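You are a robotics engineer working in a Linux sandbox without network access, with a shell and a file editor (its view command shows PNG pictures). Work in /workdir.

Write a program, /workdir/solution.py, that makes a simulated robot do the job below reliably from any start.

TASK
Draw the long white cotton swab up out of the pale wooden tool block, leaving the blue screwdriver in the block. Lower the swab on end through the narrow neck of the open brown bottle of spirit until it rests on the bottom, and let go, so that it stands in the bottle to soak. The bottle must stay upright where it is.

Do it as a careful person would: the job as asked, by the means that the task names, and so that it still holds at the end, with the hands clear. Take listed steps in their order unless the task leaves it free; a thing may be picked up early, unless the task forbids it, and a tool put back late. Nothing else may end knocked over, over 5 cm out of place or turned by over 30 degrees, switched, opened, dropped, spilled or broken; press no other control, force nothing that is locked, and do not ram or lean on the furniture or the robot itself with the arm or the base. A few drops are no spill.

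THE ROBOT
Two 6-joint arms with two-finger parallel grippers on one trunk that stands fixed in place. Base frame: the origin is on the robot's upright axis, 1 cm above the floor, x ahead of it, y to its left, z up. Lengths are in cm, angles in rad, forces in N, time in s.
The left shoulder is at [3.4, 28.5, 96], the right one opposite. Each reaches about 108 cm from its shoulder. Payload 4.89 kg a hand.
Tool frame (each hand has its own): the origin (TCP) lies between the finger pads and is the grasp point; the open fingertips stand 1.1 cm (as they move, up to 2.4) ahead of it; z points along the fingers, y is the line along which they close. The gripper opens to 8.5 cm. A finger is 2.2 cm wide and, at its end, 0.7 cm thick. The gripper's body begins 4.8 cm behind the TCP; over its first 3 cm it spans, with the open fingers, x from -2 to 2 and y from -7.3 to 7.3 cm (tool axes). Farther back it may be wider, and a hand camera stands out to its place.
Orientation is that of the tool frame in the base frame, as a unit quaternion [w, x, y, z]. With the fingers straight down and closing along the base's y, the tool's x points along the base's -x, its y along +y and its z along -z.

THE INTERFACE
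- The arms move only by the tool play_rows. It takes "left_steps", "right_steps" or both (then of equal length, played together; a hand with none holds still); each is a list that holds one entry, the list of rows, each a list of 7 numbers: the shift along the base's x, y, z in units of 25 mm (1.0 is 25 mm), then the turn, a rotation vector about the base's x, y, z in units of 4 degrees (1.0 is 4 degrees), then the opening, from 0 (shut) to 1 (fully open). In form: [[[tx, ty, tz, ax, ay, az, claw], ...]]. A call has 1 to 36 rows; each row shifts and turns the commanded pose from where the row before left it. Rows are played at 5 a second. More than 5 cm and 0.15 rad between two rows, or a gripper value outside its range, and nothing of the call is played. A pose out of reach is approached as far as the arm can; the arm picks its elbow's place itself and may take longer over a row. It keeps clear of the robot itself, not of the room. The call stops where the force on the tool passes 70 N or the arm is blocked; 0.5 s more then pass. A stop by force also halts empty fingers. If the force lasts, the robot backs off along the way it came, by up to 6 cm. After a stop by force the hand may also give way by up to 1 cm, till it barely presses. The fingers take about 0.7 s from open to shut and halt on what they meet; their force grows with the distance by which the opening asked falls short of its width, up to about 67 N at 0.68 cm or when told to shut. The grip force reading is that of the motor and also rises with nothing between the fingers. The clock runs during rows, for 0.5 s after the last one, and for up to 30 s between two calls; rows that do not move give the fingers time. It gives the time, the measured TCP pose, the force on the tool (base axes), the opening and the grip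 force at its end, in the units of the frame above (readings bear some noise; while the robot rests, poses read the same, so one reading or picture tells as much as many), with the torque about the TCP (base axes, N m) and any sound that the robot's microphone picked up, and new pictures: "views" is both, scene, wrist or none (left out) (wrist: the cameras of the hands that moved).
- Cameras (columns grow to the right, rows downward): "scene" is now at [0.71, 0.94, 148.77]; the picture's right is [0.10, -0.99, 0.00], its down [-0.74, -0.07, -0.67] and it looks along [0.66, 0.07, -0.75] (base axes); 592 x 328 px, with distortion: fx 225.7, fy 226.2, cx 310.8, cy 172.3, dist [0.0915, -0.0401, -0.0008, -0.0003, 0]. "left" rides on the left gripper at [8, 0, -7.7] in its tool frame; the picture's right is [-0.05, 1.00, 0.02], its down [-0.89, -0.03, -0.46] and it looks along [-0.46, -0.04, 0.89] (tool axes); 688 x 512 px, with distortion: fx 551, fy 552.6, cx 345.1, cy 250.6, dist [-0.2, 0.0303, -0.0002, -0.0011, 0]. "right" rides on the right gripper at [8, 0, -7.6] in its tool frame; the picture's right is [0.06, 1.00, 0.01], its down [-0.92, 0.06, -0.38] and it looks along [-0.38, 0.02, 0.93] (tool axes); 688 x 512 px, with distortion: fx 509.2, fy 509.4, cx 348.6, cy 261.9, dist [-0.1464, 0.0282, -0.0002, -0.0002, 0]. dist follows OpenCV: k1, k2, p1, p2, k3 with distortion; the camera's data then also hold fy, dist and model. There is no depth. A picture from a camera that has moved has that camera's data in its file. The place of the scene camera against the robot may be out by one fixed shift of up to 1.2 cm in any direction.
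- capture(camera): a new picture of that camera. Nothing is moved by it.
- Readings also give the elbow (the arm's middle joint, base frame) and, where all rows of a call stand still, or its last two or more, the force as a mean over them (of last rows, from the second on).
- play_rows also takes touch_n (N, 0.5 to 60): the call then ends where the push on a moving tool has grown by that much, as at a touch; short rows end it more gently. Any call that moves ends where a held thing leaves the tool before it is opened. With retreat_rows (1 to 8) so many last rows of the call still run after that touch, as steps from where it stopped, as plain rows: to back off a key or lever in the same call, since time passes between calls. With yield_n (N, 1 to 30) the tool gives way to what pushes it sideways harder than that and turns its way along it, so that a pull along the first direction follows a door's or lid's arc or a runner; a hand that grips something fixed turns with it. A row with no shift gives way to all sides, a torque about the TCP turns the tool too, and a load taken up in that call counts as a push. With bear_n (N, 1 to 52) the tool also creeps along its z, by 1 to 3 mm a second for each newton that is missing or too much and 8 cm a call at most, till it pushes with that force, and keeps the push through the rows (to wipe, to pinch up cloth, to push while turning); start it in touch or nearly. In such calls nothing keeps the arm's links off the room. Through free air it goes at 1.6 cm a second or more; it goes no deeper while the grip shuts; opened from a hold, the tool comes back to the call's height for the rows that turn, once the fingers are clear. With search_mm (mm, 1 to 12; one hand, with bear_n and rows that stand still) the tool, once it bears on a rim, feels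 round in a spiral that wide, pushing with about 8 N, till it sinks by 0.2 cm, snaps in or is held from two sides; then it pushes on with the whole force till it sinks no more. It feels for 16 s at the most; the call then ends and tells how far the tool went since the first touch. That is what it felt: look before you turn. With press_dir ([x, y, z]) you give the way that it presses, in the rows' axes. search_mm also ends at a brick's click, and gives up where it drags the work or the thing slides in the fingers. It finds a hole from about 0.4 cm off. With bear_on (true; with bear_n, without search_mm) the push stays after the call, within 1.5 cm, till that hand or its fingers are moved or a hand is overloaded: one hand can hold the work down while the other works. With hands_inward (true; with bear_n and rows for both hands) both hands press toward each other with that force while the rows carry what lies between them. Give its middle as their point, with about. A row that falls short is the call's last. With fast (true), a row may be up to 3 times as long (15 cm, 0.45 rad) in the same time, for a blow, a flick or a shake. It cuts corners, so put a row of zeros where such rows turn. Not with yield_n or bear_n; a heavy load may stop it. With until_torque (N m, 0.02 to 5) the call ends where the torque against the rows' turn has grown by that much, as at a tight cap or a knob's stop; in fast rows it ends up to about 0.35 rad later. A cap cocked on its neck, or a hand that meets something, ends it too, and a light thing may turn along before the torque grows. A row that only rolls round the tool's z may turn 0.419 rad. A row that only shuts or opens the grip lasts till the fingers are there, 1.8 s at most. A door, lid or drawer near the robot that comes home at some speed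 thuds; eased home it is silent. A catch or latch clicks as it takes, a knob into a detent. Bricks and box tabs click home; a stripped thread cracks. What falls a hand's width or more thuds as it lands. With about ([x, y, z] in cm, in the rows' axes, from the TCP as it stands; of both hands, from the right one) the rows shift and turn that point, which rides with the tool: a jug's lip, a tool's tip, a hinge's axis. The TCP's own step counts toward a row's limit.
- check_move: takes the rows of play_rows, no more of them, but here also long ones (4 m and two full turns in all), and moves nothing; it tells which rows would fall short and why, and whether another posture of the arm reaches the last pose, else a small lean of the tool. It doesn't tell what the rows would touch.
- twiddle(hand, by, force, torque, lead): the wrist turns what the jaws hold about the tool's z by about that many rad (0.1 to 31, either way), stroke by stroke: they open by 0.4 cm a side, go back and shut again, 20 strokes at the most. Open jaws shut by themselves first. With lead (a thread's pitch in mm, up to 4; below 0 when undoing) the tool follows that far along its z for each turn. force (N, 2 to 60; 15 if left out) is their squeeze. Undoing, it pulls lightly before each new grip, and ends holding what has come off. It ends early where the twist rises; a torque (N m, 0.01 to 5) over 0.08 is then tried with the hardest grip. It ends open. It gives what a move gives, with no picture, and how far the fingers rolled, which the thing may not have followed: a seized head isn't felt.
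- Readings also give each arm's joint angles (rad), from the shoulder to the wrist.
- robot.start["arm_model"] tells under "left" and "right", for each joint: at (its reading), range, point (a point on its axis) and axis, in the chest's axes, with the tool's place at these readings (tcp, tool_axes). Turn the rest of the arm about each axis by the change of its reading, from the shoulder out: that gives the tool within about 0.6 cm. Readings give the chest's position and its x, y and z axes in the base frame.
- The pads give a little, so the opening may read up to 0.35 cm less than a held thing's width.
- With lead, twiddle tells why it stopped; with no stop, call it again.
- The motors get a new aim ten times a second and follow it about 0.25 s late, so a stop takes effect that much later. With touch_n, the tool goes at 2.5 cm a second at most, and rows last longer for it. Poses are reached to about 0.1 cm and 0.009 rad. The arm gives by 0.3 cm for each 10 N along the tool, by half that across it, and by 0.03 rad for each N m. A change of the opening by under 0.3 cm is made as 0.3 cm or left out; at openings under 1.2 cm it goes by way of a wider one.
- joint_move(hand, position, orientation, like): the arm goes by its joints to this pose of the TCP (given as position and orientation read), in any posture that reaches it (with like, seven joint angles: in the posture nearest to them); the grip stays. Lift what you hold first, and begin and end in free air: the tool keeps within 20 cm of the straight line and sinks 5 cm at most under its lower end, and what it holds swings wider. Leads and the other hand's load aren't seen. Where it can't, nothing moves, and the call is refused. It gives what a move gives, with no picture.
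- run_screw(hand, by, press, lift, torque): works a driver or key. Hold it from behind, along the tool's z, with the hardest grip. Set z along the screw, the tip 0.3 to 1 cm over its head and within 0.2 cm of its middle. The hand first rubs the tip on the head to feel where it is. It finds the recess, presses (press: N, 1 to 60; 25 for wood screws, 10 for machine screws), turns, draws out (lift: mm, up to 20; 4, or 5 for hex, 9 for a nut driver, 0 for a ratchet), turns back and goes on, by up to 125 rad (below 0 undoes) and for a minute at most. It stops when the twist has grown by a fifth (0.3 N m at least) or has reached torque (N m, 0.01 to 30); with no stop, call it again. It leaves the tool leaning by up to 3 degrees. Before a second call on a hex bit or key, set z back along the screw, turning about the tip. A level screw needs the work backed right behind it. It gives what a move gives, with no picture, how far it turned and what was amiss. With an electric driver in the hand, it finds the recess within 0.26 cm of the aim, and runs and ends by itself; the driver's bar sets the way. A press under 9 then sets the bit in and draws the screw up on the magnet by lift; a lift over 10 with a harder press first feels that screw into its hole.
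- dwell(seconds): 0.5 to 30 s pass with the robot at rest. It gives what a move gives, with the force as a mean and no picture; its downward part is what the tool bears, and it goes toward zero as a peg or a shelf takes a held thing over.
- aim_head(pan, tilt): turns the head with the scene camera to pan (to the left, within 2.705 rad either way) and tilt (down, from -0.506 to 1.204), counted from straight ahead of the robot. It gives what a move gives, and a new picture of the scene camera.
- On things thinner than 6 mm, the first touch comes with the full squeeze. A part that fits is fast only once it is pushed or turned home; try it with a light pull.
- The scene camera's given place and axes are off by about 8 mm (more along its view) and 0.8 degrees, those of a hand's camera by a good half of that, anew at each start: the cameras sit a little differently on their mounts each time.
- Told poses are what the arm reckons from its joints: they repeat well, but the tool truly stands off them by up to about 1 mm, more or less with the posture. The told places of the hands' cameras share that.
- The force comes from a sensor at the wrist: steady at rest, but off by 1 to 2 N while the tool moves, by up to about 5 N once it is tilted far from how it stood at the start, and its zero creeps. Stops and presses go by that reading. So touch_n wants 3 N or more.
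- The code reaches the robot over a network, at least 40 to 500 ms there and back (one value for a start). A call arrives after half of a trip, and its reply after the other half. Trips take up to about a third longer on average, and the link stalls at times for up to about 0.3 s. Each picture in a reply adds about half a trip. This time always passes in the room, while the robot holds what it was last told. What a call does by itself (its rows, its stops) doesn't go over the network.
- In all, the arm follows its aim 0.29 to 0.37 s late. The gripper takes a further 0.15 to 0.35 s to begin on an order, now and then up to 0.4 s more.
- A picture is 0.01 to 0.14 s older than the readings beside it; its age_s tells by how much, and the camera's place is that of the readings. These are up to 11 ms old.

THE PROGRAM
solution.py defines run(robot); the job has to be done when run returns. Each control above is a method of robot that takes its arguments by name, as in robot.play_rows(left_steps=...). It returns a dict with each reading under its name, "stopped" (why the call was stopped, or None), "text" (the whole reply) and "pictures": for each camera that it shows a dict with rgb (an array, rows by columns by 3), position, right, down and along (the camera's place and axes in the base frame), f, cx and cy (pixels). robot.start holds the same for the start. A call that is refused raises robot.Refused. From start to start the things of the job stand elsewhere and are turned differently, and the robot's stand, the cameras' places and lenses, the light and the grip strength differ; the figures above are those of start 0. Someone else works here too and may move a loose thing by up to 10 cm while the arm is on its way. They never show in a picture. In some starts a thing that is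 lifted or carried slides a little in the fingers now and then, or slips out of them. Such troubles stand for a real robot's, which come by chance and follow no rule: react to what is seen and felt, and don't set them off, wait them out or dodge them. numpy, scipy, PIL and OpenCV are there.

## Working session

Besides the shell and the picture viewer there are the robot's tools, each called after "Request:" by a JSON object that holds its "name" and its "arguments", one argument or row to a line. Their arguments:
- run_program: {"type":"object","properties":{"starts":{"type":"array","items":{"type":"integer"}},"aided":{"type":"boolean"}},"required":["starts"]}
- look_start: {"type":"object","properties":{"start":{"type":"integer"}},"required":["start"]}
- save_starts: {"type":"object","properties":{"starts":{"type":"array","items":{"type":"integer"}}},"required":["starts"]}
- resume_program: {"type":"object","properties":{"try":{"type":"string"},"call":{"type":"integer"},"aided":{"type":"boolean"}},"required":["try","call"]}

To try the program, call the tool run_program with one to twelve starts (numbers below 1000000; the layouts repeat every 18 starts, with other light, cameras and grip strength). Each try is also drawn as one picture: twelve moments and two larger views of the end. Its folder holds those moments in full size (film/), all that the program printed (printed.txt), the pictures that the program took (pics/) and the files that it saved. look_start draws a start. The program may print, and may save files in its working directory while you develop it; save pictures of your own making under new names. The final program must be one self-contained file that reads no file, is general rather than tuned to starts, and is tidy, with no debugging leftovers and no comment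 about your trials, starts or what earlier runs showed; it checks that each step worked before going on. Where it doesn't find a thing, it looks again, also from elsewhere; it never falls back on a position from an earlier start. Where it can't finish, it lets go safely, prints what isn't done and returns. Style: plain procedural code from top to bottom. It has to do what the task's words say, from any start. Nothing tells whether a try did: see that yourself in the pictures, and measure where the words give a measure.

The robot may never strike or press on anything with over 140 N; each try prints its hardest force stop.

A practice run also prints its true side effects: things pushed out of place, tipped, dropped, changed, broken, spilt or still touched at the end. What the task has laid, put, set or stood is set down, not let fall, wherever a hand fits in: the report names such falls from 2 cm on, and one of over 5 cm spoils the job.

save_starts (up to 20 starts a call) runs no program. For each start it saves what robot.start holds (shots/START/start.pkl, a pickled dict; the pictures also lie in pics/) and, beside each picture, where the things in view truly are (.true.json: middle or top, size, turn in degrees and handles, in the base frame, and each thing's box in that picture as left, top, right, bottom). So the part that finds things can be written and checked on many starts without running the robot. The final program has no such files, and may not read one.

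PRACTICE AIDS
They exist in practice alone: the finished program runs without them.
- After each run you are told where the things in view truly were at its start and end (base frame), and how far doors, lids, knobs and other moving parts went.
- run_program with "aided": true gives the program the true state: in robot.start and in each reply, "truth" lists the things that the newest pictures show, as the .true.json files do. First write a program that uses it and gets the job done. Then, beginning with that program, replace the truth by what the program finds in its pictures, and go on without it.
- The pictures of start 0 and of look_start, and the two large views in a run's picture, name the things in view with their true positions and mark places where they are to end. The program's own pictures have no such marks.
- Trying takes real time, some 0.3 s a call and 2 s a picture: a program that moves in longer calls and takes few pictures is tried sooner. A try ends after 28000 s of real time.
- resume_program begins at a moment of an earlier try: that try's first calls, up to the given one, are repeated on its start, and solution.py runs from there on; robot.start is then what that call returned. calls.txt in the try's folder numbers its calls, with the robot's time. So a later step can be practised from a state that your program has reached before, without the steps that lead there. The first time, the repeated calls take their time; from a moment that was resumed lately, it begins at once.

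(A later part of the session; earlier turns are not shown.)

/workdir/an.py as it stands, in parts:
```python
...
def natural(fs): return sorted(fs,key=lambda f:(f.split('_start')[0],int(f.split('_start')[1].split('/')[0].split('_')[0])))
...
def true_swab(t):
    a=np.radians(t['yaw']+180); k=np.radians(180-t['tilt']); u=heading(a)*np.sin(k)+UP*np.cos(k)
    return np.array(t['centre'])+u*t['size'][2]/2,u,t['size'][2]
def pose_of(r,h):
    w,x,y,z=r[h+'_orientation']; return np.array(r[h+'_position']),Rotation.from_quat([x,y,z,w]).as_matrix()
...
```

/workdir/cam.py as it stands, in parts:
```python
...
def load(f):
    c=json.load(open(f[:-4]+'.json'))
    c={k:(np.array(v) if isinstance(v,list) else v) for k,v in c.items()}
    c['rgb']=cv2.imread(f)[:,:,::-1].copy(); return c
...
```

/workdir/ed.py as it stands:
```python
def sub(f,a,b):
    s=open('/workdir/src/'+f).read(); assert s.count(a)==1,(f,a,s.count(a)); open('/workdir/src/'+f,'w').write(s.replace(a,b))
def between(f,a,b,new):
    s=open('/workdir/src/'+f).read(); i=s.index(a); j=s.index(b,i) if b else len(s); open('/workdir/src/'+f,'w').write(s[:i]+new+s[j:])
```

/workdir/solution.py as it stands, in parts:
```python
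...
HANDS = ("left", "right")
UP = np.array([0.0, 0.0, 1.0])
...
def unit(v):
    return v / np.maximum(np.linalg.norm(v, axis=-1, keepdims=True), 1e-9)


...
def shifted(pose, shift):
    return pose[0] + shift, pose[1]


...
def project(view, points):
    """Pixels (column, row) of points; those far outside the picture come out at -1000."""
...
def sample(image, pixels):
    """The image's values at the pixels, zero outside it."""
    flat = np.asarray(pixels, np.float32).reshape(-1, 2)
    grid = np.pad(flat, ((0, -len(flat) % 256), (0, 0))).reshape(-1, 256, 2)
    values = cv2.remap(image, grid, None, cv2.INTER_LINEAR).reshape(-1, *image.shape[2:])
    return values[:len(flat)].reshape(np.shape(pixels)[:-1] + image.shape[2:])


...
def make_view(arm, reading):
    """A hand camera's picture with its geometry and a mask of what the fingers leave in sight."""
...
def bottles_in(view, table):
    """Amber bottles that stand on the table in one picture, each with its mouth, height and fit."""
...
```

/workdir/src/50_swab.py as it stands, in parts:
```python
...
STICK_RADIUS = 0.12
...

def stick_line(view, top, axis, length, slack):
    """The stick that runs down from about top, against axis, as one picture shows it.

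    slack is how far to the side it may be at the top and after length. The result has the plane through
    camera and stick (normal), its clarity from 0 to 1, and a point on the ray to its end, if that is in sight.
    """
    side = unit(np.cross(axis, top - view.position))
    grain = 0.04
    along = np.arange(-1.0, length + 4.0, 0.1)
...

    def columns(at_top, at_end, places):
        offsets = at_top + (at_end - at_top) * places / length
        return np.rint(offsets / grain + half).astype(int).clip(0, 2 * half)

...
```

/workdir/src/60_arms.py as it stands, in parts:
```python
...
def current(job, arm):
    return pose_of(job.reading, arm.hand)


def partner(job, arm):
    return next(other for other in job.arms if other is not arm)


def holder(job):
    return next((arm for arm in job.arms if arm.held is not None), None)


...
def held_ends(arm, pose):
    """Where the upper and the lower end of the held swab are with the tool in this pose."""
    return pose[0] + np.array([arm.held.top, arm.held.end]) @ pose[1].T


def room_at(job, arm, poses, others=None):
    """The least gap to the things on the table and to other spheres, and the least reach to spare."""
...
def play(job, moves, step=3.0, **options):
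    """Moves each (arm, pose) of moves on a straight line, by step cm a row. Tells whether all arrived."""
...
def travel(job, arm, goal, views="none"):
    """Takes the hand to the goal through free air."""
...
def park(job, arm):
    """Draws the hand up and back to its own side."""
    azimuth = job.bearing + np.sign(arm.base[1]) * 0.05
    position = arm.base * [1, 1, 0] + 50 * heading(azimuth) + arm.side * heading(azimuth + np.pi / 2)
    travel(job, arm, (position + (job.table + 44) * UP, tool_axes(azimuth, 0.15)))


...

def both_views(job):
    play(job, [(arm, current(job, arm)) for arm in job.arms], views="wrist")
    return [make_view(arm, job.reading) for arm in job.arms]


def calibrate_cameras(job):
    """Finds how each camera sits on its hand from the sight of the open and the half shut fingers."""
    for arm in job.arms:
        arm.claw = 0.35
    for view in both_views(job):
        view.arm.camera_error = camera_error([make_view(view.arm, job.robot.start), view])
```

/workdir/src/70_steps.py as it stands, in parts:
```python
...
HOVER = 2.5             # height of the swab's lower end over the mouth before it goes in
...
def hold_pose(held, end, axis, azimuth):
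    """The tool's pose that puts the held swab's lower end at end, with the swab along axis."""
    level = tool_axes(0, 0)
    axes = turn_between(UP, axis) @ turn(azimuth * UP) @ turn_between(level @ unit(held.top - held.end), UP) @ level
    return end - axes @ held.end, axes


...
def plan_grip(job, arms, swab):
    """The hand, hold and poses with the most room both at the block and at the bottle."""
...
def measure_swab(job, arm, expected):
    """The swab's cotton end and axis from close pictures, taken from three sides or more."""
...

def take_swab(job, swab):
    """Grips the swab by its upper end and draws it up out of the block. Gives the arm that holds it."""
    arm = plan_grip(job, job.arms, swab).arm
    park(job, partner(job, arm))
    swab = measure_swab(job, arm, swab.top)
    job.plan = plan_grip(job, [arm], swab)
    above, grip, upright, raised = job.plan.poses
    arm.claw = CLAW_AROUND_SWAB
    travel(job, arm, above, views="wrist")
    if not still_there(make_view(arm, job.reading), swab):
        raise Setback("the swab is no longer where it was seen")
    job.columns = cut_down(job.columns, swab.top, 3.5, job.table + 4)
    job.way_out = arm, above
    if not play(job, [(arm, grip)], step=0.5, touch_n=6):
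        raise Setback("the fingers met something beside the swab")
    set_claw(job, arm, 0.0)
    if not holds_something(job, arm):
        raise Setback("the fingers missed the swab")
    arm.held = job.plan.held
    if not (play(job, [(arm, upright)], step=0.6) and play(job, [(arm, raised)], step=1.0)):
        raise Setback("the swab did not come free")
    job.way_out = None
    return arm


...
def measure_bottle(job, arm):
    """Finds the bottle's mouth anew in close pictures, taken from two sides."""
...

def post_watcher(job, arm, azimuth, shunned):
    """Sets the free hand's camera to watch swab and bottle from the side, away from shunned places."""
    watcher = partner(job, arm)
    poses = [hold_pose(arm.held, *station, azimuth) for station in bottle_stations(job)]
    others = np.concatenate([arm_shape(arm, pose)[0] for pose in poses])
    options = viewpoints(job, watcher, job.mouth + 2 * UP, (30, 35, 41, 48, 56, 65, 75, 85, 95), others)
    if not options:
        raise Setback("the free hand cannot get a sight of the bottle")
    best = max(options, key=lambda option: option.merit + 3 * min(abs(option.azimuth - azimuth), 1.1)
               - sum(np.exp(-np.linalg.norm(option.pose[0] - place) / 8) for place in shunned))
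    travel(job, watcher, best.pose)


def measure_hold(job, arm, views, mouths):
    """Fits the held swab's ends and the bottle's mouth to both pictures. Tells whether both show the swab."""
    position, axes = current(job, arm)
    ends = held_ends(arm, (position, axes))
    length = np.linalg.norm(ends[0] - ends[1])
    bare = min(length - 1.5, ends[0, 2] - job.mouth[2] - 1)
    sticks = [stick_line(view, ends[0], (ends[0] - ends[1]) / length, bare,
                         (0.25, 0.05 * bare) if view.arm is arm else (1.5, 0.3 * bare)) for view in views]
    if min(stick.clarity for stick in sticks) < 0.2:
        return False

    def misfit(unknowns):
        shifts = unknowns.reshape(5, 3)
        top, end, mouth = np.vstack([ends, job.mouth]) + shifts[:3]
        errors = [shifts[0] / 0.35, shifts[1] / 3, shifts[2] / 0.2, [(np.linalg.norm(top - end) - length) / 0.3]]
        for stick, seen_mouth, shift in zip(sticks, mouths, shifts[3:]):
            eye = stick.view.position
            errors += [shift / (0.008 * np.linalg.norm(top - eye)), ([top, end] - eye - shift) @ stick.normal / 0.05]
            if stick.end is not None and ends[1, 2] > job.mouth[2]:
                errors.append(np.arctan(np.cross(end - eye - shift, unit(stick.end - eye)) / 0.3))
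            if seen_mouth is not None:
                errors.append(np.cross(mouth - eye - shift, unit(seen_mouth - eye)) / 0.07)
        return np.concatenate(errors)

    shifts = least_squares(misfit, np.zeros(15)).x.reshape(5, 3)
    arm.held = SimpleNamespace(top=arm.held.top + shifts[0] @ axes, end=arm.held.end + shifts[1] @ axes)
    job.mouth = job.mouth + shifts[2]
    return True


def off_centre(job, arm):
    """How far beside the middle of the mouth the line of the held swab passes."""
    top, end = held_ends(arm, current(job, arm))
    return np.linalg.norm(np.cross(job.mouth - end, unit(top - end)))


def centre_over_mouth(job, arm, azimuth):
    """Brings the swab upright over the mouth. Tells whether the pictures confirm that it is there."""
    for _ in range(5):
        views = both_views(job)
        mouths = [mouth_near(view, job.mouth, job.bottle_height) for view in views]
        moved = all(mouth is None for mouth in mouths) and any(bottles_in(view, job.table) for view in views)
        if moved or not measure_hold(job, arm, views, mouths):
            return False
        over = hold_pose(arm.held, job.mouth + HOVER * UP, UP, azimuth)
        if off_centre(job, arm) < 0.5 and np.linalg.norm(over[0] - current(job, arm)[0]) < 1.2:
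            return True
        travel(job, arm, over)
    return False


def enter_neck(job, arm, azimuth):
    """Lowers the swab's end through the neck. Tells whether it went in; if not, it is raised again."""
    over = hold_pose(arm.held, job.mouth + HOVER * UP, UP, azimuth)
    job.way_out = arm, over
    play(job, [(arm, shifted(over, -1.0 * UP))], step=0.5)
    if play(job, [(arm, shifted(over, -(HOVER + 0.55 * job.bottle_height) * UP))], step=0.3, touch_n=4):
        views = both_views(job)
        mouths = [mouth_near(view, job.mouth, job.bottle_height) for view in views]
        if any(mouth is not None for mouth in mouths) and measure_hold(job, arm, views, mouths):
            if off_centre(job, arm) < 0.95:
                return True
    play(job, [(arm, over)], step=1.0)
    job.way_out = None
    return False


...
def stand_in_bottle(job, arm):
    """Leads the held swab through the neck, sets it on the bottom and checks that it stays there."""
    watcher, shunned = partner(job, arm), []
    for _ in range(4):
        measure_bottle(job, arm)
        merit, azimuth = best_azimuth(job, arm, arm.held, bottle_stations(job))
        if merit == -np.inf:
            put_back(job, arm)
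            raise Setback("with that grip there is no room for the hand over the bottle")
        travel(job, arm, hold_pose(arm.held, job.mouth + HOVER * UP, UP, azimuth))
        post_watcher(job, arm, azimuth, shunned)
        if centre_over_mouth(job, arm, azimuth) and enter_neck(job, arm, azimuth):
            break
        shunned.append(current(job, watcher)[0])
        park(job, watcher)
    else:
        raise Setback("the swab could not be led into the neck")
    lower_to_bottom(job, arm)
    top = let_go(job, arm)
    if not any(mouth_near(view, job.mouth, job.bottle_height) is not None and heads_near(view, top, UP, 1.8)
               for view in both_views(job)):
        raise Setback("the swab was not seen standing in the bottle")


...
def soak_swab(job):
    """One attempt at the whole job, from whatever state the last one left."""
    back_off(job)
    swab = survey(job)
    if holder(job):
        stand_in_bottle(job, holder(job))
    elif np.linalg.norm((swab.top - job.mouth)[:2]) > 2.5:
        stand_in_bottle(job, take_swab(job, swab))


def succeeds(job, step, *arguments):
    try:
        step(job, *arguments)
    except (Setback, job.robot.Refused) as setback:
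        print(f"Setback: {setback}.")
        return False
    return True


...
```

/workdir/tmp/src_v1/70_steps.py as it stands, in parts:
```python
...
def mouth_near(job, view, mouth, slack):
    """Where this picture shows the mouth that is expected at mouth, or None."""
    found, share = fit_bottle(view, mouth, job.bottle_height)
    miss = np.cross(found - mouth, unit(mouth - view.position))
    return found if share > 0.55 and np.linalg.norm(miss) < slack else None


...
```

View /tmp/a.png

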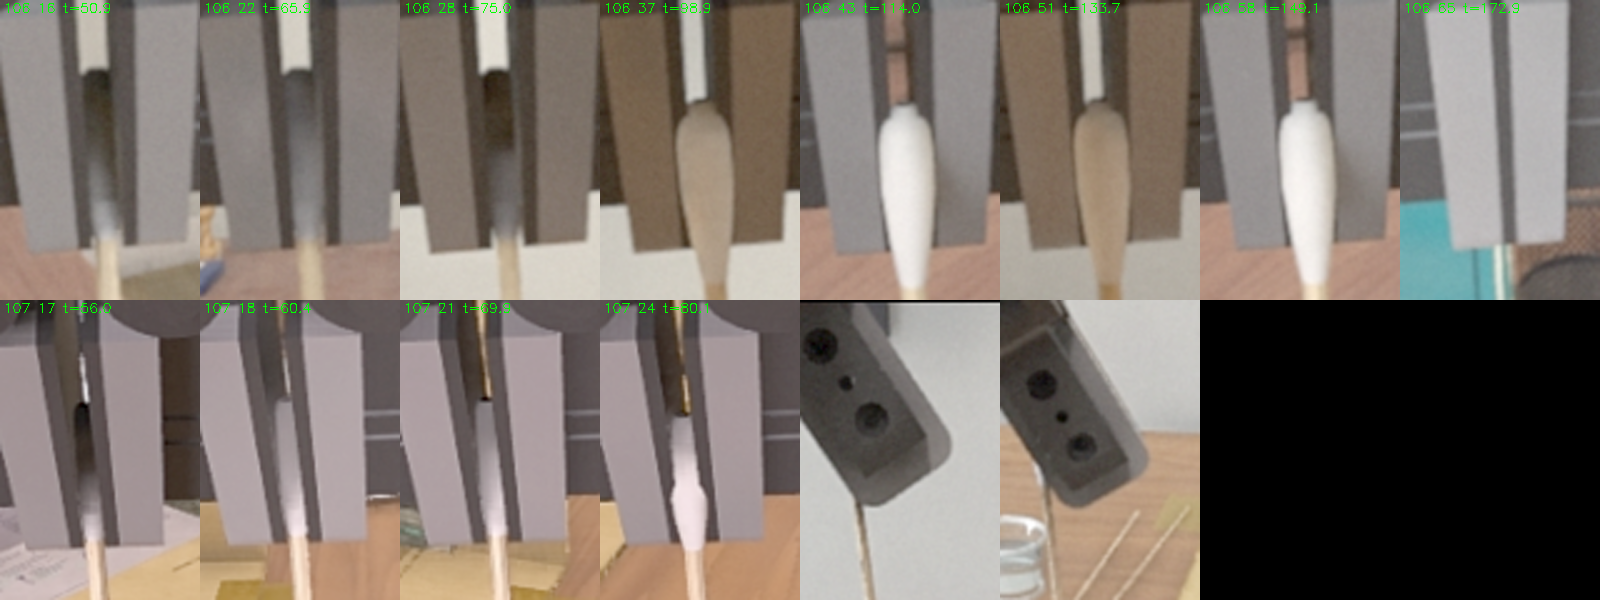

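```bash
cd /workdir && cat > t10.py <<'E'
import sys,glob,pickle
from an import *
for d in natural(sum((glob.glob(f'runs/{p}*') for p in sys.argv[1:]),[])):
    try: L=pickle.load(open(d+'/log.pkl','rb'))
    except: continue
    o=[];first=None
    for i,r in enumerate(L):
        s=[t for t in r.get('truth',[]) if t['name']=='cotton swab'] if r.get('pics') else []
        h=[h for h in('left','right') if .1<r[h+'_opening']<.8]
        if s and h:
            top,u,l=true_swab(s[0]); p,A=pose_of(r,h[0]); hd=(top-.6*u-p)@A; a=-u@A
            if first is None: first=f"op{r[h[0]+'_opening']} F{r[h[0]+'_grip_force']:.0f} "
            o.append(f"{r['clock']:.0f}s({hd[0]:.1f},{hd[2]:.1f};{np.degrees(np.arctan2(a[0],a[2])):.0f})")
    print(d[5:],first,*o[:8])
E
python3 t10.py 008 009 010; for d in runs/011* runs/012*; do echo $d $(grep "plan_grip" $d/notes.txt | tail -1 | grep -o "top=[^]]*]") $(grep "measure_hold" $d/notes.txt | head -4 | grep -o "top=[^]]*]"); done | sed 's/top=//g; s/runs.//'
```

```text
008_start1 op0.31 F67  54s(0.9,1.4;29) 59s(0.2,1.4;35) 66s(0.1,1.6;36)
008_start2 op0.32 F66  57s(1.2,1.2;20) 62s(0.1,1.5;30) 70s(0.1,1.5;31)
008_start3 op0.49 F31  53s(0.3,1.2;34) 58s(0.1,1.2;35) 60s(-0.0,1.3;36) 63s(-0.1,1.4;37) 71s(-0.3,1.5;39)
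008_start4 op0.48 F44  65s(2.3,0.2;21) 70s(0.1,1.3;40) 78s(0.2,1.2;40)
008_start5 op0.4 F31  60s(1.9,0.8;19) 65s(0.3,1.3;35) 68s(0.7,1.0;31) 76s(0.7,1.0;31)
008_start6 op0.44 F76  51s(-0.0,1.4;30) 55s(0.1,1.3;30) 62s(0.0,1.4;30)
008_start7 op0.35 F54  52s(0.2,1.4;35) 56s(0.1,1.4;36) 64s(0.0,1.5;36)
008_start8 None
008_start9 op0.31 F71  56s(0.8,1.4;31) 60s(0.2,1.6;36) 66s(0.3,1.6;35)
009_start8 None
009_start10 op0.32 F27  54s(3.9,1.1;-0) 58s(0.3,1.6;35) 65s(0.2,1.6;35)
009_start11 op0.41 F66  51s(-2.0,2.6;41) 56s(-0.1,1.5;21) 64s(0.0,1.5;20)
009_start12 op0.45 F77  113s(0.4,1.5;23) 120s(0.4,1.5;23) 125s(0.0,1.6;26) 128s(0.1,1.6;26) 136s(0.0,1.6;26)
009_start13 op0.43 F71  60s(1.9,1.1;19) 65s(0.2,1.7;35) 74s(0.2,1.7;34)
009_start14 op0.49 F34  57s(1.8,1.3;23) 61s(0.3,1.8;35) 69s(0.2,1.9;36)
009_start15 op0.4 F88  58s(0.4,1.9;30) 62s(0.4,1.9;30) 70s(0.5,1.8;30)
009_start16 op0.35 F23  49s(0.8,1.2;36) 54s(0.7,1.2;37) 58s(0.2,1.4;41) 60s(0.2,1.3;41) 68s(0.1,1.4;40)
009_start17 op0.32 F45  61s(0.0,1.5;30) 66s(0.1,1.4;31) 70s(-0.1,1.5;32) 78s(-0.1,1.5;32)
009_start18 op0.43 F53  56s(1.7,1.1;24) 61s(0.4,1.6;35) 64s(0.4,1.6;35) 71s(0.4,1.6;35)
009_start19 op0.31 F82  53s(0.7,1.4;30) 58s(0.2,1.5;36) 66s(0.1,1.6;37)
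009_start20 op0.4 F31  52s(1.4,1.0;20) 56s(0.2,1.4;30) 64s(0.3,1.4;30)
010_start3 op0.49 F32  53s(0.3,1.1;33) 58s(0.3,1.2;34) 62s(0.4,1.3;33) 65s(0.4,1.3;33) 73s(0.1,1.6;36) 83s(0.1,1.5;35)
010_start8 op0.48 F68  72s(-0.4,1.8;24) 77s(-0.4,1.8;23) 86s(-0.1,1.7;21) 96s(0.1,1.6;19)
010_start21 op0.4 F83  54s(0.4,1.5;33) 59s(0.4,1.6;33) 62s(0.4,1.6;33) 71s(0.1,1.7;35) 82s(0.1,1.7;36)
010_start22 op0.47 F43  55s(0.2,1.5;41) 59s(0.3,1.4;39) 62s(0.3,1.3;39) 71s(0.2,1.4;40) 82s(0.2,1.4;40)
010_start23 op0.4 F82  67s(2.5,1.0;13) 71s(2.5,1.0;13) 80s(0.0,1.5;35) 90s(0.1,1.5;35)
010_start24 op0.49 F32  52s(0.2,1.6;30) 56s(0.2,1.5;30) 64s(0.2,1.6;30) 75s(0.1,1.7;30)
010_start25 op0.36 F47  53s(0.2,1.3;38) 58s(0.3,1.3;37) 62s(0.3,1.2;37) 64s(0.3,1.3;39) 68s(0.2,1.3;39) 70s(0.4,1.3;38) 74s(0.4,1.3;38) 78s(0.4,1.3;38)
010_start26 op0.48 F87  76s(-0.7,1.8;27) 81s(-0.8,1.8;28) 91s(0.1,1.4;20) 102s(0.1,1.5;20)
011_start25 [-0.24, 0.0, 0.91] [0.36, -0.04, 0.69] [0.5, -0.03, 0.6]
011_start27 [-0.24, 0.0, 0.91] [-0.26, 0.01, 1.09] [-0.34, 0.0, 1.14]
011_start28 [-0.24, 0.0, 0.91] [-0.36, 0.02, 1.05] [-0.32, 0.02, 1.02]
011_start29 [-0.11, 0.0, 0.84] [-0.16, -0.01, 0.91] [-0.17, 0.01, 0.92]
011_start30 [-0.15, 0.0, 0.86] [-0.29, -0.01, 0.94] [-0.26, -0.03, 0.92] [-0.11, -0.01, 0.84]
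011_start31 [-0.24, 0.0, 0.91] [-0.33, 0.04, 1.12] [0.09, 0.01, 0.84]
011_start32 [-0.29, 0.0, 0.94] [-0.22, 0.04, 1.0] [-0.18, 0.01, 0.97] [-0.09, 0.05, 0.9]
011_start33 [-0.2, 0.0, 0.88] [-0.09, -0.02, 0.84] [-0.1, -0.01, 0.84]
011_start34 [-0.29, 0.0, 0.94] [-0.25, -0.01, 1.02] [-0.56, -0.02, 1.27]
011_start35 [-0.2, 0.0, 0.88] [-0.23, 0.05, 0.98] [-0.22, 0.03, 1.06] [-0.25, 0.06, 1.08]
011_start36 [-0.24, 0.0, 0.91] [0.09, 0.01, 0.67] [0.12, 0.0, 0.65] [0.19, 0.03, 0.61]
011_start37 [-0.24, 0.0, 0.91] [-0.06, 0.03, 0.99] [-0.09, 0.06, 1.02]
012_start101 [-0.11, 0.0, 0.84] [-0.13, -0.01, 0.92] [-0.0, -0.04, 0.88]
012_start102 [-0.15, 0.0, 0.86] [-0.17, -0.01, 0.96] [-0.16, 0.03, 0.95]
012_start103 [-0.2, 0.0, 0.88] [-0.12, -0.05, 0.88] [-0.18, -0.06, 0.91]
012_start104 [-0.32, 0.0, 0.98] [-0.35, -0.0, 1.03] [-0.3, 0.0, 1.05] [-0.33, 0.02, 1.08]
012_start105 [-0.2, 0.0, 0.88] [-0.24, -0.04, 0.87] [-0.25, 0.0, 0.87]
012_start106 [-0.29, 0.0, 0.94] [-0.2, -0.05, 0.95] [-0.13, -0.06, 1.09] [0.05, -0.02, 1.06] [0.15, -0.05, 1.13]
012_start107 [-0.2, 0.0, 0.88] [0.38, 0.01, 0.78] [0.67, 0.06, 0.65]
012_start108 [-0.24, 0.0, 0.91] [-0.21, -0.04, 1.06] [-0.2, -0.04, 1.05]
012_start109 [-0.24, 0.0, 0.91] [-0.16, -0.02, 0.91] [-0.29, 0.01, 1.01]
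012_start110 [-0.15, 0.0, 0.86] [0.52, -0.03, 0.82] [0.66, -0.02, 0.76]
012_start111 [-0.24, 0.0, 0.91] [-0.11, 0.04, 0.86] [-0.0, -0.07, 0.78]
012_start33 [-0.2, 0.0, 0.88] [-0.03, 0.01, 0.91] [-0.03, 0.01, 0.91]
```

```bash
cd /workdir && sed -n 12,20p runs/012_start107/calls.txt | cut -c1-150; cat > exp_tail.py <<'E'


def run(robot):
    r=robot.start
    h=min(HANDS,key=lambda h:r[h+'_opening'])
    def go(rows,tag):
        r=robot.play_rows(**{h+'_steps':[rows]},views='both')
        s=[t for t in r['truth'] if t['name']=='cotton swab']
        p,A=pose_of(r,h)
        if s:
            s=s[0]
            d=np.array(s['centre'])-p; hz=unit(A[:,0]*[1,1,0])
            print(tag,r['clock'],r[h+'_opening'],r[h+'_grip_force'],np.round([d@hz,d@A[:,1],d[2]],2),s['tilt'],s['yaw'],r['stopped'])
    c=0.0
    Z=[0]*6+[c]
    go([Z]*2,'start')
    for k in range(4): go([Z]*30,'still')
    for k in range(4):
        go([[-.5,0,.3,0,0,0,c]]*10+[Z]*2,'move')
        go([[.5,0,-.3,0,0,0,c]]*10+[Z]*2,'move')
E
cat src/*.py exp_tail.py > solution.py
```

```text
12 39.9 s play_rows
13 43.4 s play_rows
14 45.8 s play_rows
15 48.3 s play_rows
16 52.3 s play_rows
17 56.0 s play_rows
18 60.4 s play_rows
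19 64.0 s play_rows
20 68.5 s play_rows
```

Request:
{"name": "resume_program", "arguments": {
  "try": "012_start107",
  "call": 16,
  "aided": true
}}

```text
start 107: the program ran to its end; ended at 106 s after 13 calls; force stops 0; side effects: swab was dropped, not set down; picture: runs/013_start107/film.png
truly, at the start (base frame, cm): spirit bottle top [98.4, 12.1, 70.8], turned 13.0 degrees; book middle [68.3, 25.4, 80.8], turned -83.0 degrees; yellow polishing cloth middle [67.2, 54.3, 70.5], its own corners [[54.6, 52.7, 70.5], [68.4, 41.9, 70.5], [79.3, 55.7, 70.5], [65.5, 66.5, 70.5]], 100% lying open; felt polishing block middle [83.7, 54.8, 71.7], turned -44.0 degrees; fuel can spout middle [78.0, 76.9, 81.2], turned to -0.0 degrees (shut 0.0, open 90.0)
truly, at the end (base frame, cm): cotton swab middle [75.2, 10.4, 70.6], turned 167.0 degrees; spirit bottle top [98.4, 12.1, 70.8], turned 13.0 degrees; small screwdriver middle [99.5, 29.7, 76.5], turned -34.0 degrees; wooden tool block middle [95.9, 27.1, 72.3], turned -54.0 degrees; spirit bottle middle [98.4, 12.1, 76.3], turned 13.0 degrees; toothbrush middle [90.4, 33.9, 71.2], turned 52.0 degrees; glass spirit pot middle [106.1, 40.1, 71.9], turned -13.0 degrees; sooty swab middle [110.7, 39.8, 70.6], turned -44.0 degrees; sooty swab middle [112.9, 39.2, 70.6], turned 138.0 degrees; glass soaking dish middle [102.2, 47.1, 72.3], turned -69.0 degrees; book middle [68.3, 25.4, 80.8], turned -83.0 degrees; filling cradle middle [92.2, 51.2, 71.6], turned -19.0 degrees; chrome diamond lighter snuffer lid middle [136.0, 23.4, 76.3], turned to -0.0 degrees (shut 0.0, open 95.0); trinket dish middle [108.6, 56.5, 121.4], turned -38.0 degrees; chrome diamond lighter middle [135.6,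 23.1, 73.7], turned 174.0 degrees; chrome diamond lighter roller middle [136.4, 22.7, 74.5], turned to 0.0 degrees (shut 0.0, open 360.0)
truly, parts that move: fuel can spout turns from 0 (shut) to 90 (open) degrees: -0 at the start, -0 to -0 on the way, -0 at the end; black enamel lighter snuffer lid turns from 0 (shut) to 95 (open) degrees: -0 at the start, -0 to -0 on the way, -0 at the end; chrome diamond lighter snuffer lid turns from 0 (shut) to 95 (open) degrees: -0 at the start, -0 to -0 on the way, -0 at the end; chrome diamond lighter roller turns from 0 (shut) to 360 (open) degrees: 0 at the start, 0 to 0 on the way, 0 at the end
start 53.5 0.4 71.4 [-0.37 -0.03 -7.57] 177 126.0 None
still 60.4 0.4 70.9 [-0.37 -0.03 -7.57] 177 126.0 None
still 67.3 0.4 71.6 [-0.37 -0.03 -7.58] 177 126.0 None
still 74.2 0.4 71.4 [-0.37 -0.03 -7.58] 177 126.0 None
still 81.1 0.4 71.7 [-0.37 -0.03 -7.58] 177 126.0 None
move 84.4 0.4 71.6 [-0.33 -0.03 -7.55] 177 126.0 None
move 87.7 0.4 70.8 [-0.35 -0.05 -7.66] 177 126.0 None
move 91.0 0.4 71.1 [-0.34 -0.07 -7.57] 177 126.0 None
move 94.3 0.4 71.5 [-0.45 -0.01 -7.59] 177 126.0 None
move 97.7 0.4 71.3 [-0.44 -0.02 -7.65] 177 126.0 None
move 101.0 0.4 71.1 [-0.24 -0.01 -7.54] 174 126.0 None
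```

```bash
cd /workdir && grep take_swab runs/012_start{102,105,108,110}/notes.txt; sed -i "s/for k in range(4): go(\[Z\]\*30,'still')//; s/    for k in range(4):$/    for k in range(6):/" exp_tail.py; cat src/*.py exp_tail.py > solution.py; python3 -c "import solution"
```

```text
runs/012_start102/notes.txt:[16] take_swab -> right 
runs/012_start105/notes.txt:[15] take_swab -> right 
runs/012_start108/notes.txt:[15] take_swab -> right 
runs/012_start110/notes.txt:[15] take_swab -> right 
```

Request:
{"name": "resume_program", "arguments": {
  "try": "012_start105",
  "call": 15,
  "aided": true
}}

```text
start 105: the program ran to its end; ended at 94 s after 13 calls; force stops 0; side effects: swab is still touched; picture: runs/014_start105/film.png
truly, at the start (base frame, cm): cotton swab middle [85.8, 2.4, 78.4], turned 119.0 degrees; spirit bottle top [75.8, -17.5, 71.2], turned 94.0 degrees; spirit bottle middle [75.8, -17.5, 76.8], turned 94.0 degrees; pen pot middle [80.1, 21.4, 75.6], turned 33.0 degrees; yellow polishing cloth middle [66.8, 37.9, 70.9], its own corners [[54.0, 39.2, 70.9], [65.2, 25.4, 70.9], [79.1, 36.6, 70.9], [67.9, 50.4, 70.9]], 100% lying open; toothbrush middle [85.0, 14.6, 71.6], turned 35.0 degrees; felt polishing block middle [83.4, 34.4, 72.1], turned 2.0 degrees; magnifying glass middle [94.1, 42.5, 122.3], turned -39.0 degrees; small screwdriver middle [93.4, 7.5, 77.0], turned -41.0 degrees; spirit bottle cap middle [92.3, -34.0, 71.6], turned -20.0 degrees; filling cradle middle [92.9, 29.3, 72.1], turned -51.0 degrees; book middle [97.4, -18.7, 81.8], turned 36.0 degrees; polish tin lid middle [88.7, 40.3, 72.4], turned -54.0 degrees; wooden tool block middle [89.4, 5.3, 72.7], turned -61.0 degrees; metal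 polish tin middle [88.7, 40.3, 71.6], turned -54.0 degrees; glass soaking dish middle [99.7, 23.0, 72.7], turned -63.0 degrees
truly, at the end (base frame, cm): cotton swab middle [85.3, 2.9, 92.8], turned 120.0 degrees; spirit bottle top [75.8, -17.5, 71.2], turned 94.0 degrees; small screwdriver middle [93.4, 7.5, 77.0], turned -41.0 degrees; wooden tool block middle [89.4, 5.3, 72.7], turned -61.0 degrees; book middle [97.4, -18.7, 81.8], turned 36.0 degrees; toothbrush middle [85.0, 14.6, 71.6], turned 35.0 degrees; pen pot middle [80.1, 21.4, 75.6], turned 33.0 degrees; spirit bottle middle [75.8, -17.5, 76.8], turned 94.0 degrees; glass spirit pot middle [102.0, 15.0, 72.2], turned -22.0 degrees; sooty swab middle [106.7, 13.8, 71.0], turned -58.0 degrees; glass soaking dish middle [99.7, 23.0, 72.7], turned -63.0 degrees; sooty swab middle [108.7, 12.7, 71.0], turned 125.0 degrees; filling cradle middle [92.9, 29.3, 72.1], turned -51.0 degrees; felt polishing block middle [83.4, 34.4, 72.1], turned 2.0 degrees; trinket dish middle [108.3, 30.8, 122.6], turned -51.0 degrees; wooden nickel middle [108.3, 30.3, 123.0], turned 49.0 degrees
start 52.0 0.33 49.4 [-0.81 -0.02 -7.58] 179 119.0 None
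move 55.5 0.33 48.8 [-0.78 -0.02 -7.6 ] 179 119.0 None
move 59.0 0.33 49.3 [-0.67  0.01 -7.49] 180 121.0 None
move 62.5 0.33 49.0 [-0.64  0.02 -7.48] 180 120.0 None
move 65.9 0.33 49.7 [-0.67 -0.01 -7.49] 180 120.0 None
move 69.4 0.33 49.3 [-0.65  0.03 -7.49] 180 120.0 None
move 72.9 0.33 48.9 [-0.67  0.03 -7.57] 180 120.0 None
move 76.4 0.33 49.1 [-0.69 -0.02 -7.49] 180 120.0 None
move 79.9 0.33 48.8 [-0.68  0.01 -7.48] 180 120.0 None
move 83.4 0.33 48.1 [-0.66 -0.05 -7.55] 180 120.0 None
move 86.9 0.33 49.5 [-0.67 -0.03 -7.57] 180 120.0 None
move 90.3 0.33 49.4 [-0.67  0.03 -7.56] 180 120.0 None
move 93.8 0.33 48.8 [-0.61 -0.01 -7.55] 180 120.0 None
```

Request:
{"name": "resume_program", "arguments": {
  "try": "012_start108",
  "call": 15,
  "aided": true
}}

```text
start 108: the program ran to its end; ended at 90 s after 13 calls; force stops 0; side effects: swab is still touched; picture: runs/015_start108/film.png
truly, at the start (base frame, cm): cotton swab middle [90.5, 4.6, 85.4], turned 126.0 degrees; spirit bottle top [84.0, -14.0, 77.5], turned -106.0 degrees; spirit bottle middle [84.0, -14.0, 83.6], turned -106.0 degrees; yellow polishing cloth middle [66.9, 43.0, 77.2], its own corners [[52.9, 43.4, 77.2], [66.1, 29.3, 77.2], [80.3, 42.5, 77.2], [67.1, 56.6, 77.2]], 100% lying open
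truly, at the end (base frame, cm): cotton swab middle [90.1, 5.2, 100.7], turned 127.0 degrees; spirit bottle top [84.0, -14.0, 77.5], turned -106.0 degrees; small screwdriver middle [98.1, 11.0, 83.9], turned -34.0 degrees; wooden tool block middle [94.1, 8.1, 79.2], turned -54.0 degrees; toothbrush middle [86.5, 13.9, 78.0], turned 60.0 degrees; spirit bottle middle [84.0, -14.0, 83.6], turned -106.0 degrees; glass spirit pot middle [107.5, 21.6, 78.6], turned -16.0 degrees; sooty swab middle [112.0, 19.9, 77.3], turned -53.0 degrees; sooty swab middle [114.3, 18.8, 77.3], turned 129.0 degrees; glass soaking dish middle [104.6, 29.8, 79.2], turned -77.0 degrees; filling cradle middle [93.6, 33.9, 78.5], turned -84.0 degrees
start 50.3 0.44 65.4 [-0.68  0.05 -8.58] 180 127.0 None
move 53.6 0.44 65.3 [-0.76  0.02 -8.53] 180 127.0 None
move 56.9 0.44 65.2 [-0.68  0.07 -8.58] 180 127.0 None
move 60.3 0.44 64.9 [-0.77  0.03 -8.51] 180 127.0 None
move 63.6 0.44 65.1 [-0.75  0.02 -8.6 ] 180 127.0 None
move 66.9 0.44 65.6 [-0.77  0.01 -8.59] 180 127.0 None
move 70.3 0.44 65.0 [-0.7   0.04 -8.62] 180 127.0 None
move 73.6 0.44 65.2 [-0.75 -0.01 -8.6 ] 180 127.0 None
move 76.9 0.44 65.0 [-0.71  0.06 -8.6 ] 180 127.0 None
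move 80.3 0.44 65.0 [-0.69  0.08 -8.6 ] 180 127.0 None
move 83.6 0.44 65.4 [-0.72 -0.03 -8.61] 180 127.0 None
move 86.9 0.44 65.3 [-0.75  0.02 -8.54] 180 127.0 None
move 90.3 0.44 65.3 [-0.73  0.01 -8.52] 180 127.0 None
```

```bash
cd /workdir && python3 - <<'E'
from ed import *
between('50_swab.py','def stick_line','    def columns(','''def ridges(tones):
    """How clearly, up to 1, the middle two of four strips of tones stand out against the outer two."""
    a, b, c, d = ndimage.gaussian_filter1d(tones, 1.2, axis=1)
    ab, bc, cd, ad = (np.linalg.norm(step, axis=-1) for step in (a - b, b - c, c - d, a - d))
    return np.tanh(np.minimum(np.sqrt(ab * cd), (ab + bc + cd - ad) / 2) / 0.35)


def stick_line(view, top, axis, length, slack, backdrop=None):
    """The stick that runs down from about top, against axis, as one picture shows it.

    slack is how far to the side it may be at the top and after length. Lines that the view backdrop shows
    as well do not count. The result has the plane through camera and stick (normal), its clarity from
    0 to 1, and a point on the ray to its lower end, if that is in sight.
    """
    side = unit(np.cross(axis, top - view.position))
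    grain = 0.04
    along = np.arange(-1.0, length + 4.0, 0.1)
    half = int((max(slack) * 1.5 + 0.6) / grain)
    spine = top - np.outer(along, axis)
    pixel = np.linalg.norm(spine - view.position, axis=1)[:, None, None] / view.focal[0]
    strip = spine[:, None] + np.outer(np.arange(-half, half + 1) * grain, side)
    near, far = np.maximum(STICK_RADIUS - 1.3 * pixel, 0), STICK_RADIUS + 1.7 * pixel
    probes = np.array([strip + offset * side for offset in (-far, -near, near, far)])
    pixels = project(view, probes)
    seen = sample(view.sight, pixels).min(0) > 0.99
    tones = sample(view.tone, pixels)
    ridge = ridges(tones) * seen
    if backdrop is not None:
        ridge = np.minimum(ridge, ridges(tones - sample(backdrop.tone, project(backdrop, probes))))

''')
sub('70_steps.py','''def take_swab(job, swab):
    """Grips the swab by its upper end and draws it up out of the block. Gives the arm that holds it."""
    arm = plan_grip(job, job.arms, swab).arm
    park(job, partner(job, arm))
    swab = measure_swab(job, arm, swab.top)
''','''def take_swab(job, arm, swab):
    """Grips the swab by its upper end and draws it up out of the block."""
''')
sub('70_steps.py','''    job.way_out = None
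    return arm
''','''    job.way_out = None
''')
sub('70_steps.py','''    """Sets the free hand's camera to watch swab and bottle from the side, away from shunned places."""
''','''    """Sets the free hand's camera to watch the bottle from the side, away from shunned places.

    The swab waits a little beside the mouth, so that the camera first sees what lies behind its place.
    """
''')
sub('70_steps.py','''    travel(job, watcher, best.pose)
''','''    beside = [shifted(poses[0], offset * best.pose[1][:, 1]) for offset in (-2.5, 2.5)]
    travel(job, arm, max(beside, key=lambda pose: min(*room_at(job, arm, [pose]), 3)
                         - 0.1 * np.linalg.norm(pose[0] - current(job, arm)[0])))
    travel(job, watcher, best.pose)
    job.backdrop = look(job, [watcher])[0]
''')
sub('70_steps.py','''    sticks = [stick_line(view, ends[0], (ends[0] - ends[1]) / length, bare,
                         (0.25, 0.05 * bare) if view.arm is arm else (1.5, 0.3 * bare)) for view in views]
''','''    expected = ends[0], (ends[0] - ends[1]) / length, bare
    sticks = [stick_line(view, *expected, (0.25, 0.05 * bare)) if view.arm is arm
              else stick_line(view, *expected, (1.8, 0.3 * bare), job.backdrop) for view in views]
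''')
between('70_steps.py','def centre_over_mouth','def enter_neck','''def centre_over_mouth(job, arm, azimuth):
    """Brings the swab upright over the mouth. Tells whether the pictures confirm that it is there."""
    for _ in range(4):
        travel(job, arm, hold_pose(arm.held, job.mouth + HOVER * UP, UP, azimuth))
        views = look(job, job.arms)
        mouths = [mouth_near(view, job.mouth, job.bottle_height) for view in views]
        moved = all(mouth is None for mouth in mouths) and any(bottles_in(view, job.table) for view in views)
        if moved or not measure_hold(job, arm, views, mouths):
            return False
        top = held_ends(arm, current(job, arm))[0]
        if off_centre(job, arm) < 0.5 and np.linalg.norm((top - job.mouth)[:2]) < 1.2:
            return True
    return False


''')
sub('70_steps.py','''    for _ in range(4):
        measure_bottle(job, arm)
        merit''','''    for _ in range(4):
        merit''')
sub('70_steps.py','''        travel(job, arm, hold_pose(arm.held, job.mouth + HOVER * UP, UP, azimuth))
        post_watcher''','''        post_watcher''')
sub('70_steps.py','''        park(job, watcher)
    else:''','''        park(job, watcher)
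        measure_bottle(job, arm)
    else:''')
between('70_steps.py','''    if holder(job):
        stand_in_bottle''','def succeeds','''    if swab and np.linalg.norm((swab.top - job.mouth)[:2]) < 2.5:
        return
    arm = holder(job) or plan_grip(job, job.arms, swab).arm
    park(job, partner(job, arm))
    measure_bottle(job, arm)
    if swab:
        take_swab(job, arm, measure_swab(job, arm, swab.top))
    stand_in_bottle(job, arm)


''')
between('60_arms.py','def both_views','def calibrate_cameras','''def look(job, arms):
    """A picture from each of these hands, taken at rest."""
    play(job, [(arm, current(job, arm)) for arm in arms], views="wrist")
    return [make_view(arm, job.reading) for arm in arms]


''')
E
sed -i 's/both_views(job)/look(job, job.arms)/' src/*.py; sh build.sh; grep -n "look(job" solution.py; sed -n '/^def stand_in_bottle/,/^def succeeds/p' solution.py
```

```text
734:def look(job, arms):
744:    for view in look(job, job.arms):
955:    job.backdrop = look(job, [watcher])[0]
999:        views = look(job, job.arms)
1016:        views = look(job, job.arms)
1087:               for view in look(job, job.arms)):
def stand_in_bottle(job, arm):
    """Leads the held swab through the neck, sets it on the bottom and checks that it stays there."""
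    watcher, shunned = partner(job, arm), []
    for _ in range(4):
        merit, azimuth = best_azimuth(job, arm, arm.held, bottle_stations(job))
        if merit == -np.inf:
            put_back(job, arm)
            raise Setback("with that grip there is no room for the hand over the bottle")
        post_watcher(job, arm, azimuth, shunned)
        if centre_over_mouth(job, arm, azimuth) and enter_neck(job, arm, azimuth):
            break
        shunned.append(current(job, watcher)[0])
        park(job, watcher)
        measure_bottle(job, arm)
    else:
        raise Setback("the swab could not be led into the neck")
    lower_to_bottom(job, arm)
    top = let_go(job, arm)
    if not any(mouth_near(view, job.mouth, job.bottle_height) is not None and heads_near(view, top, UP, 1.8)
               for view in look(job, job.arms)):
        raise Setback("the swab was not seen standing in the bottle")


# ---------------------------------------------------------------- the job

def back_off(job):
    """After a setback, takes the hand out of any tight place."""
    if job.way_out is not None:
        arm, pose = job.way_out
        job.way_out = None
        if arm.held is None:
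            set_claw(job, arm, CLAW_AROUND_SWAB)
        play(job, [(arm, pose)], step=1.0)


def soak_swab(job):
    """One attempt at the whole job, from whatever state the last one left."""
    back_off(job)
    swab = survey(job)
    if swab and np.linalg.norm((swab.top - job.mouth)[:2]) < 2.5:
        return
    arm = holder(job) or plan_grip(job, job.arms, swab).arm
    park(job, partner(job, arm))
    measure_bottle(job, arm)
    if swab:
        take_swab(job, arm, measure_swab(job, arm, swab.top))
    stand_in_bottle(job, arm)


def succeeds(job, step, *arguments):
```

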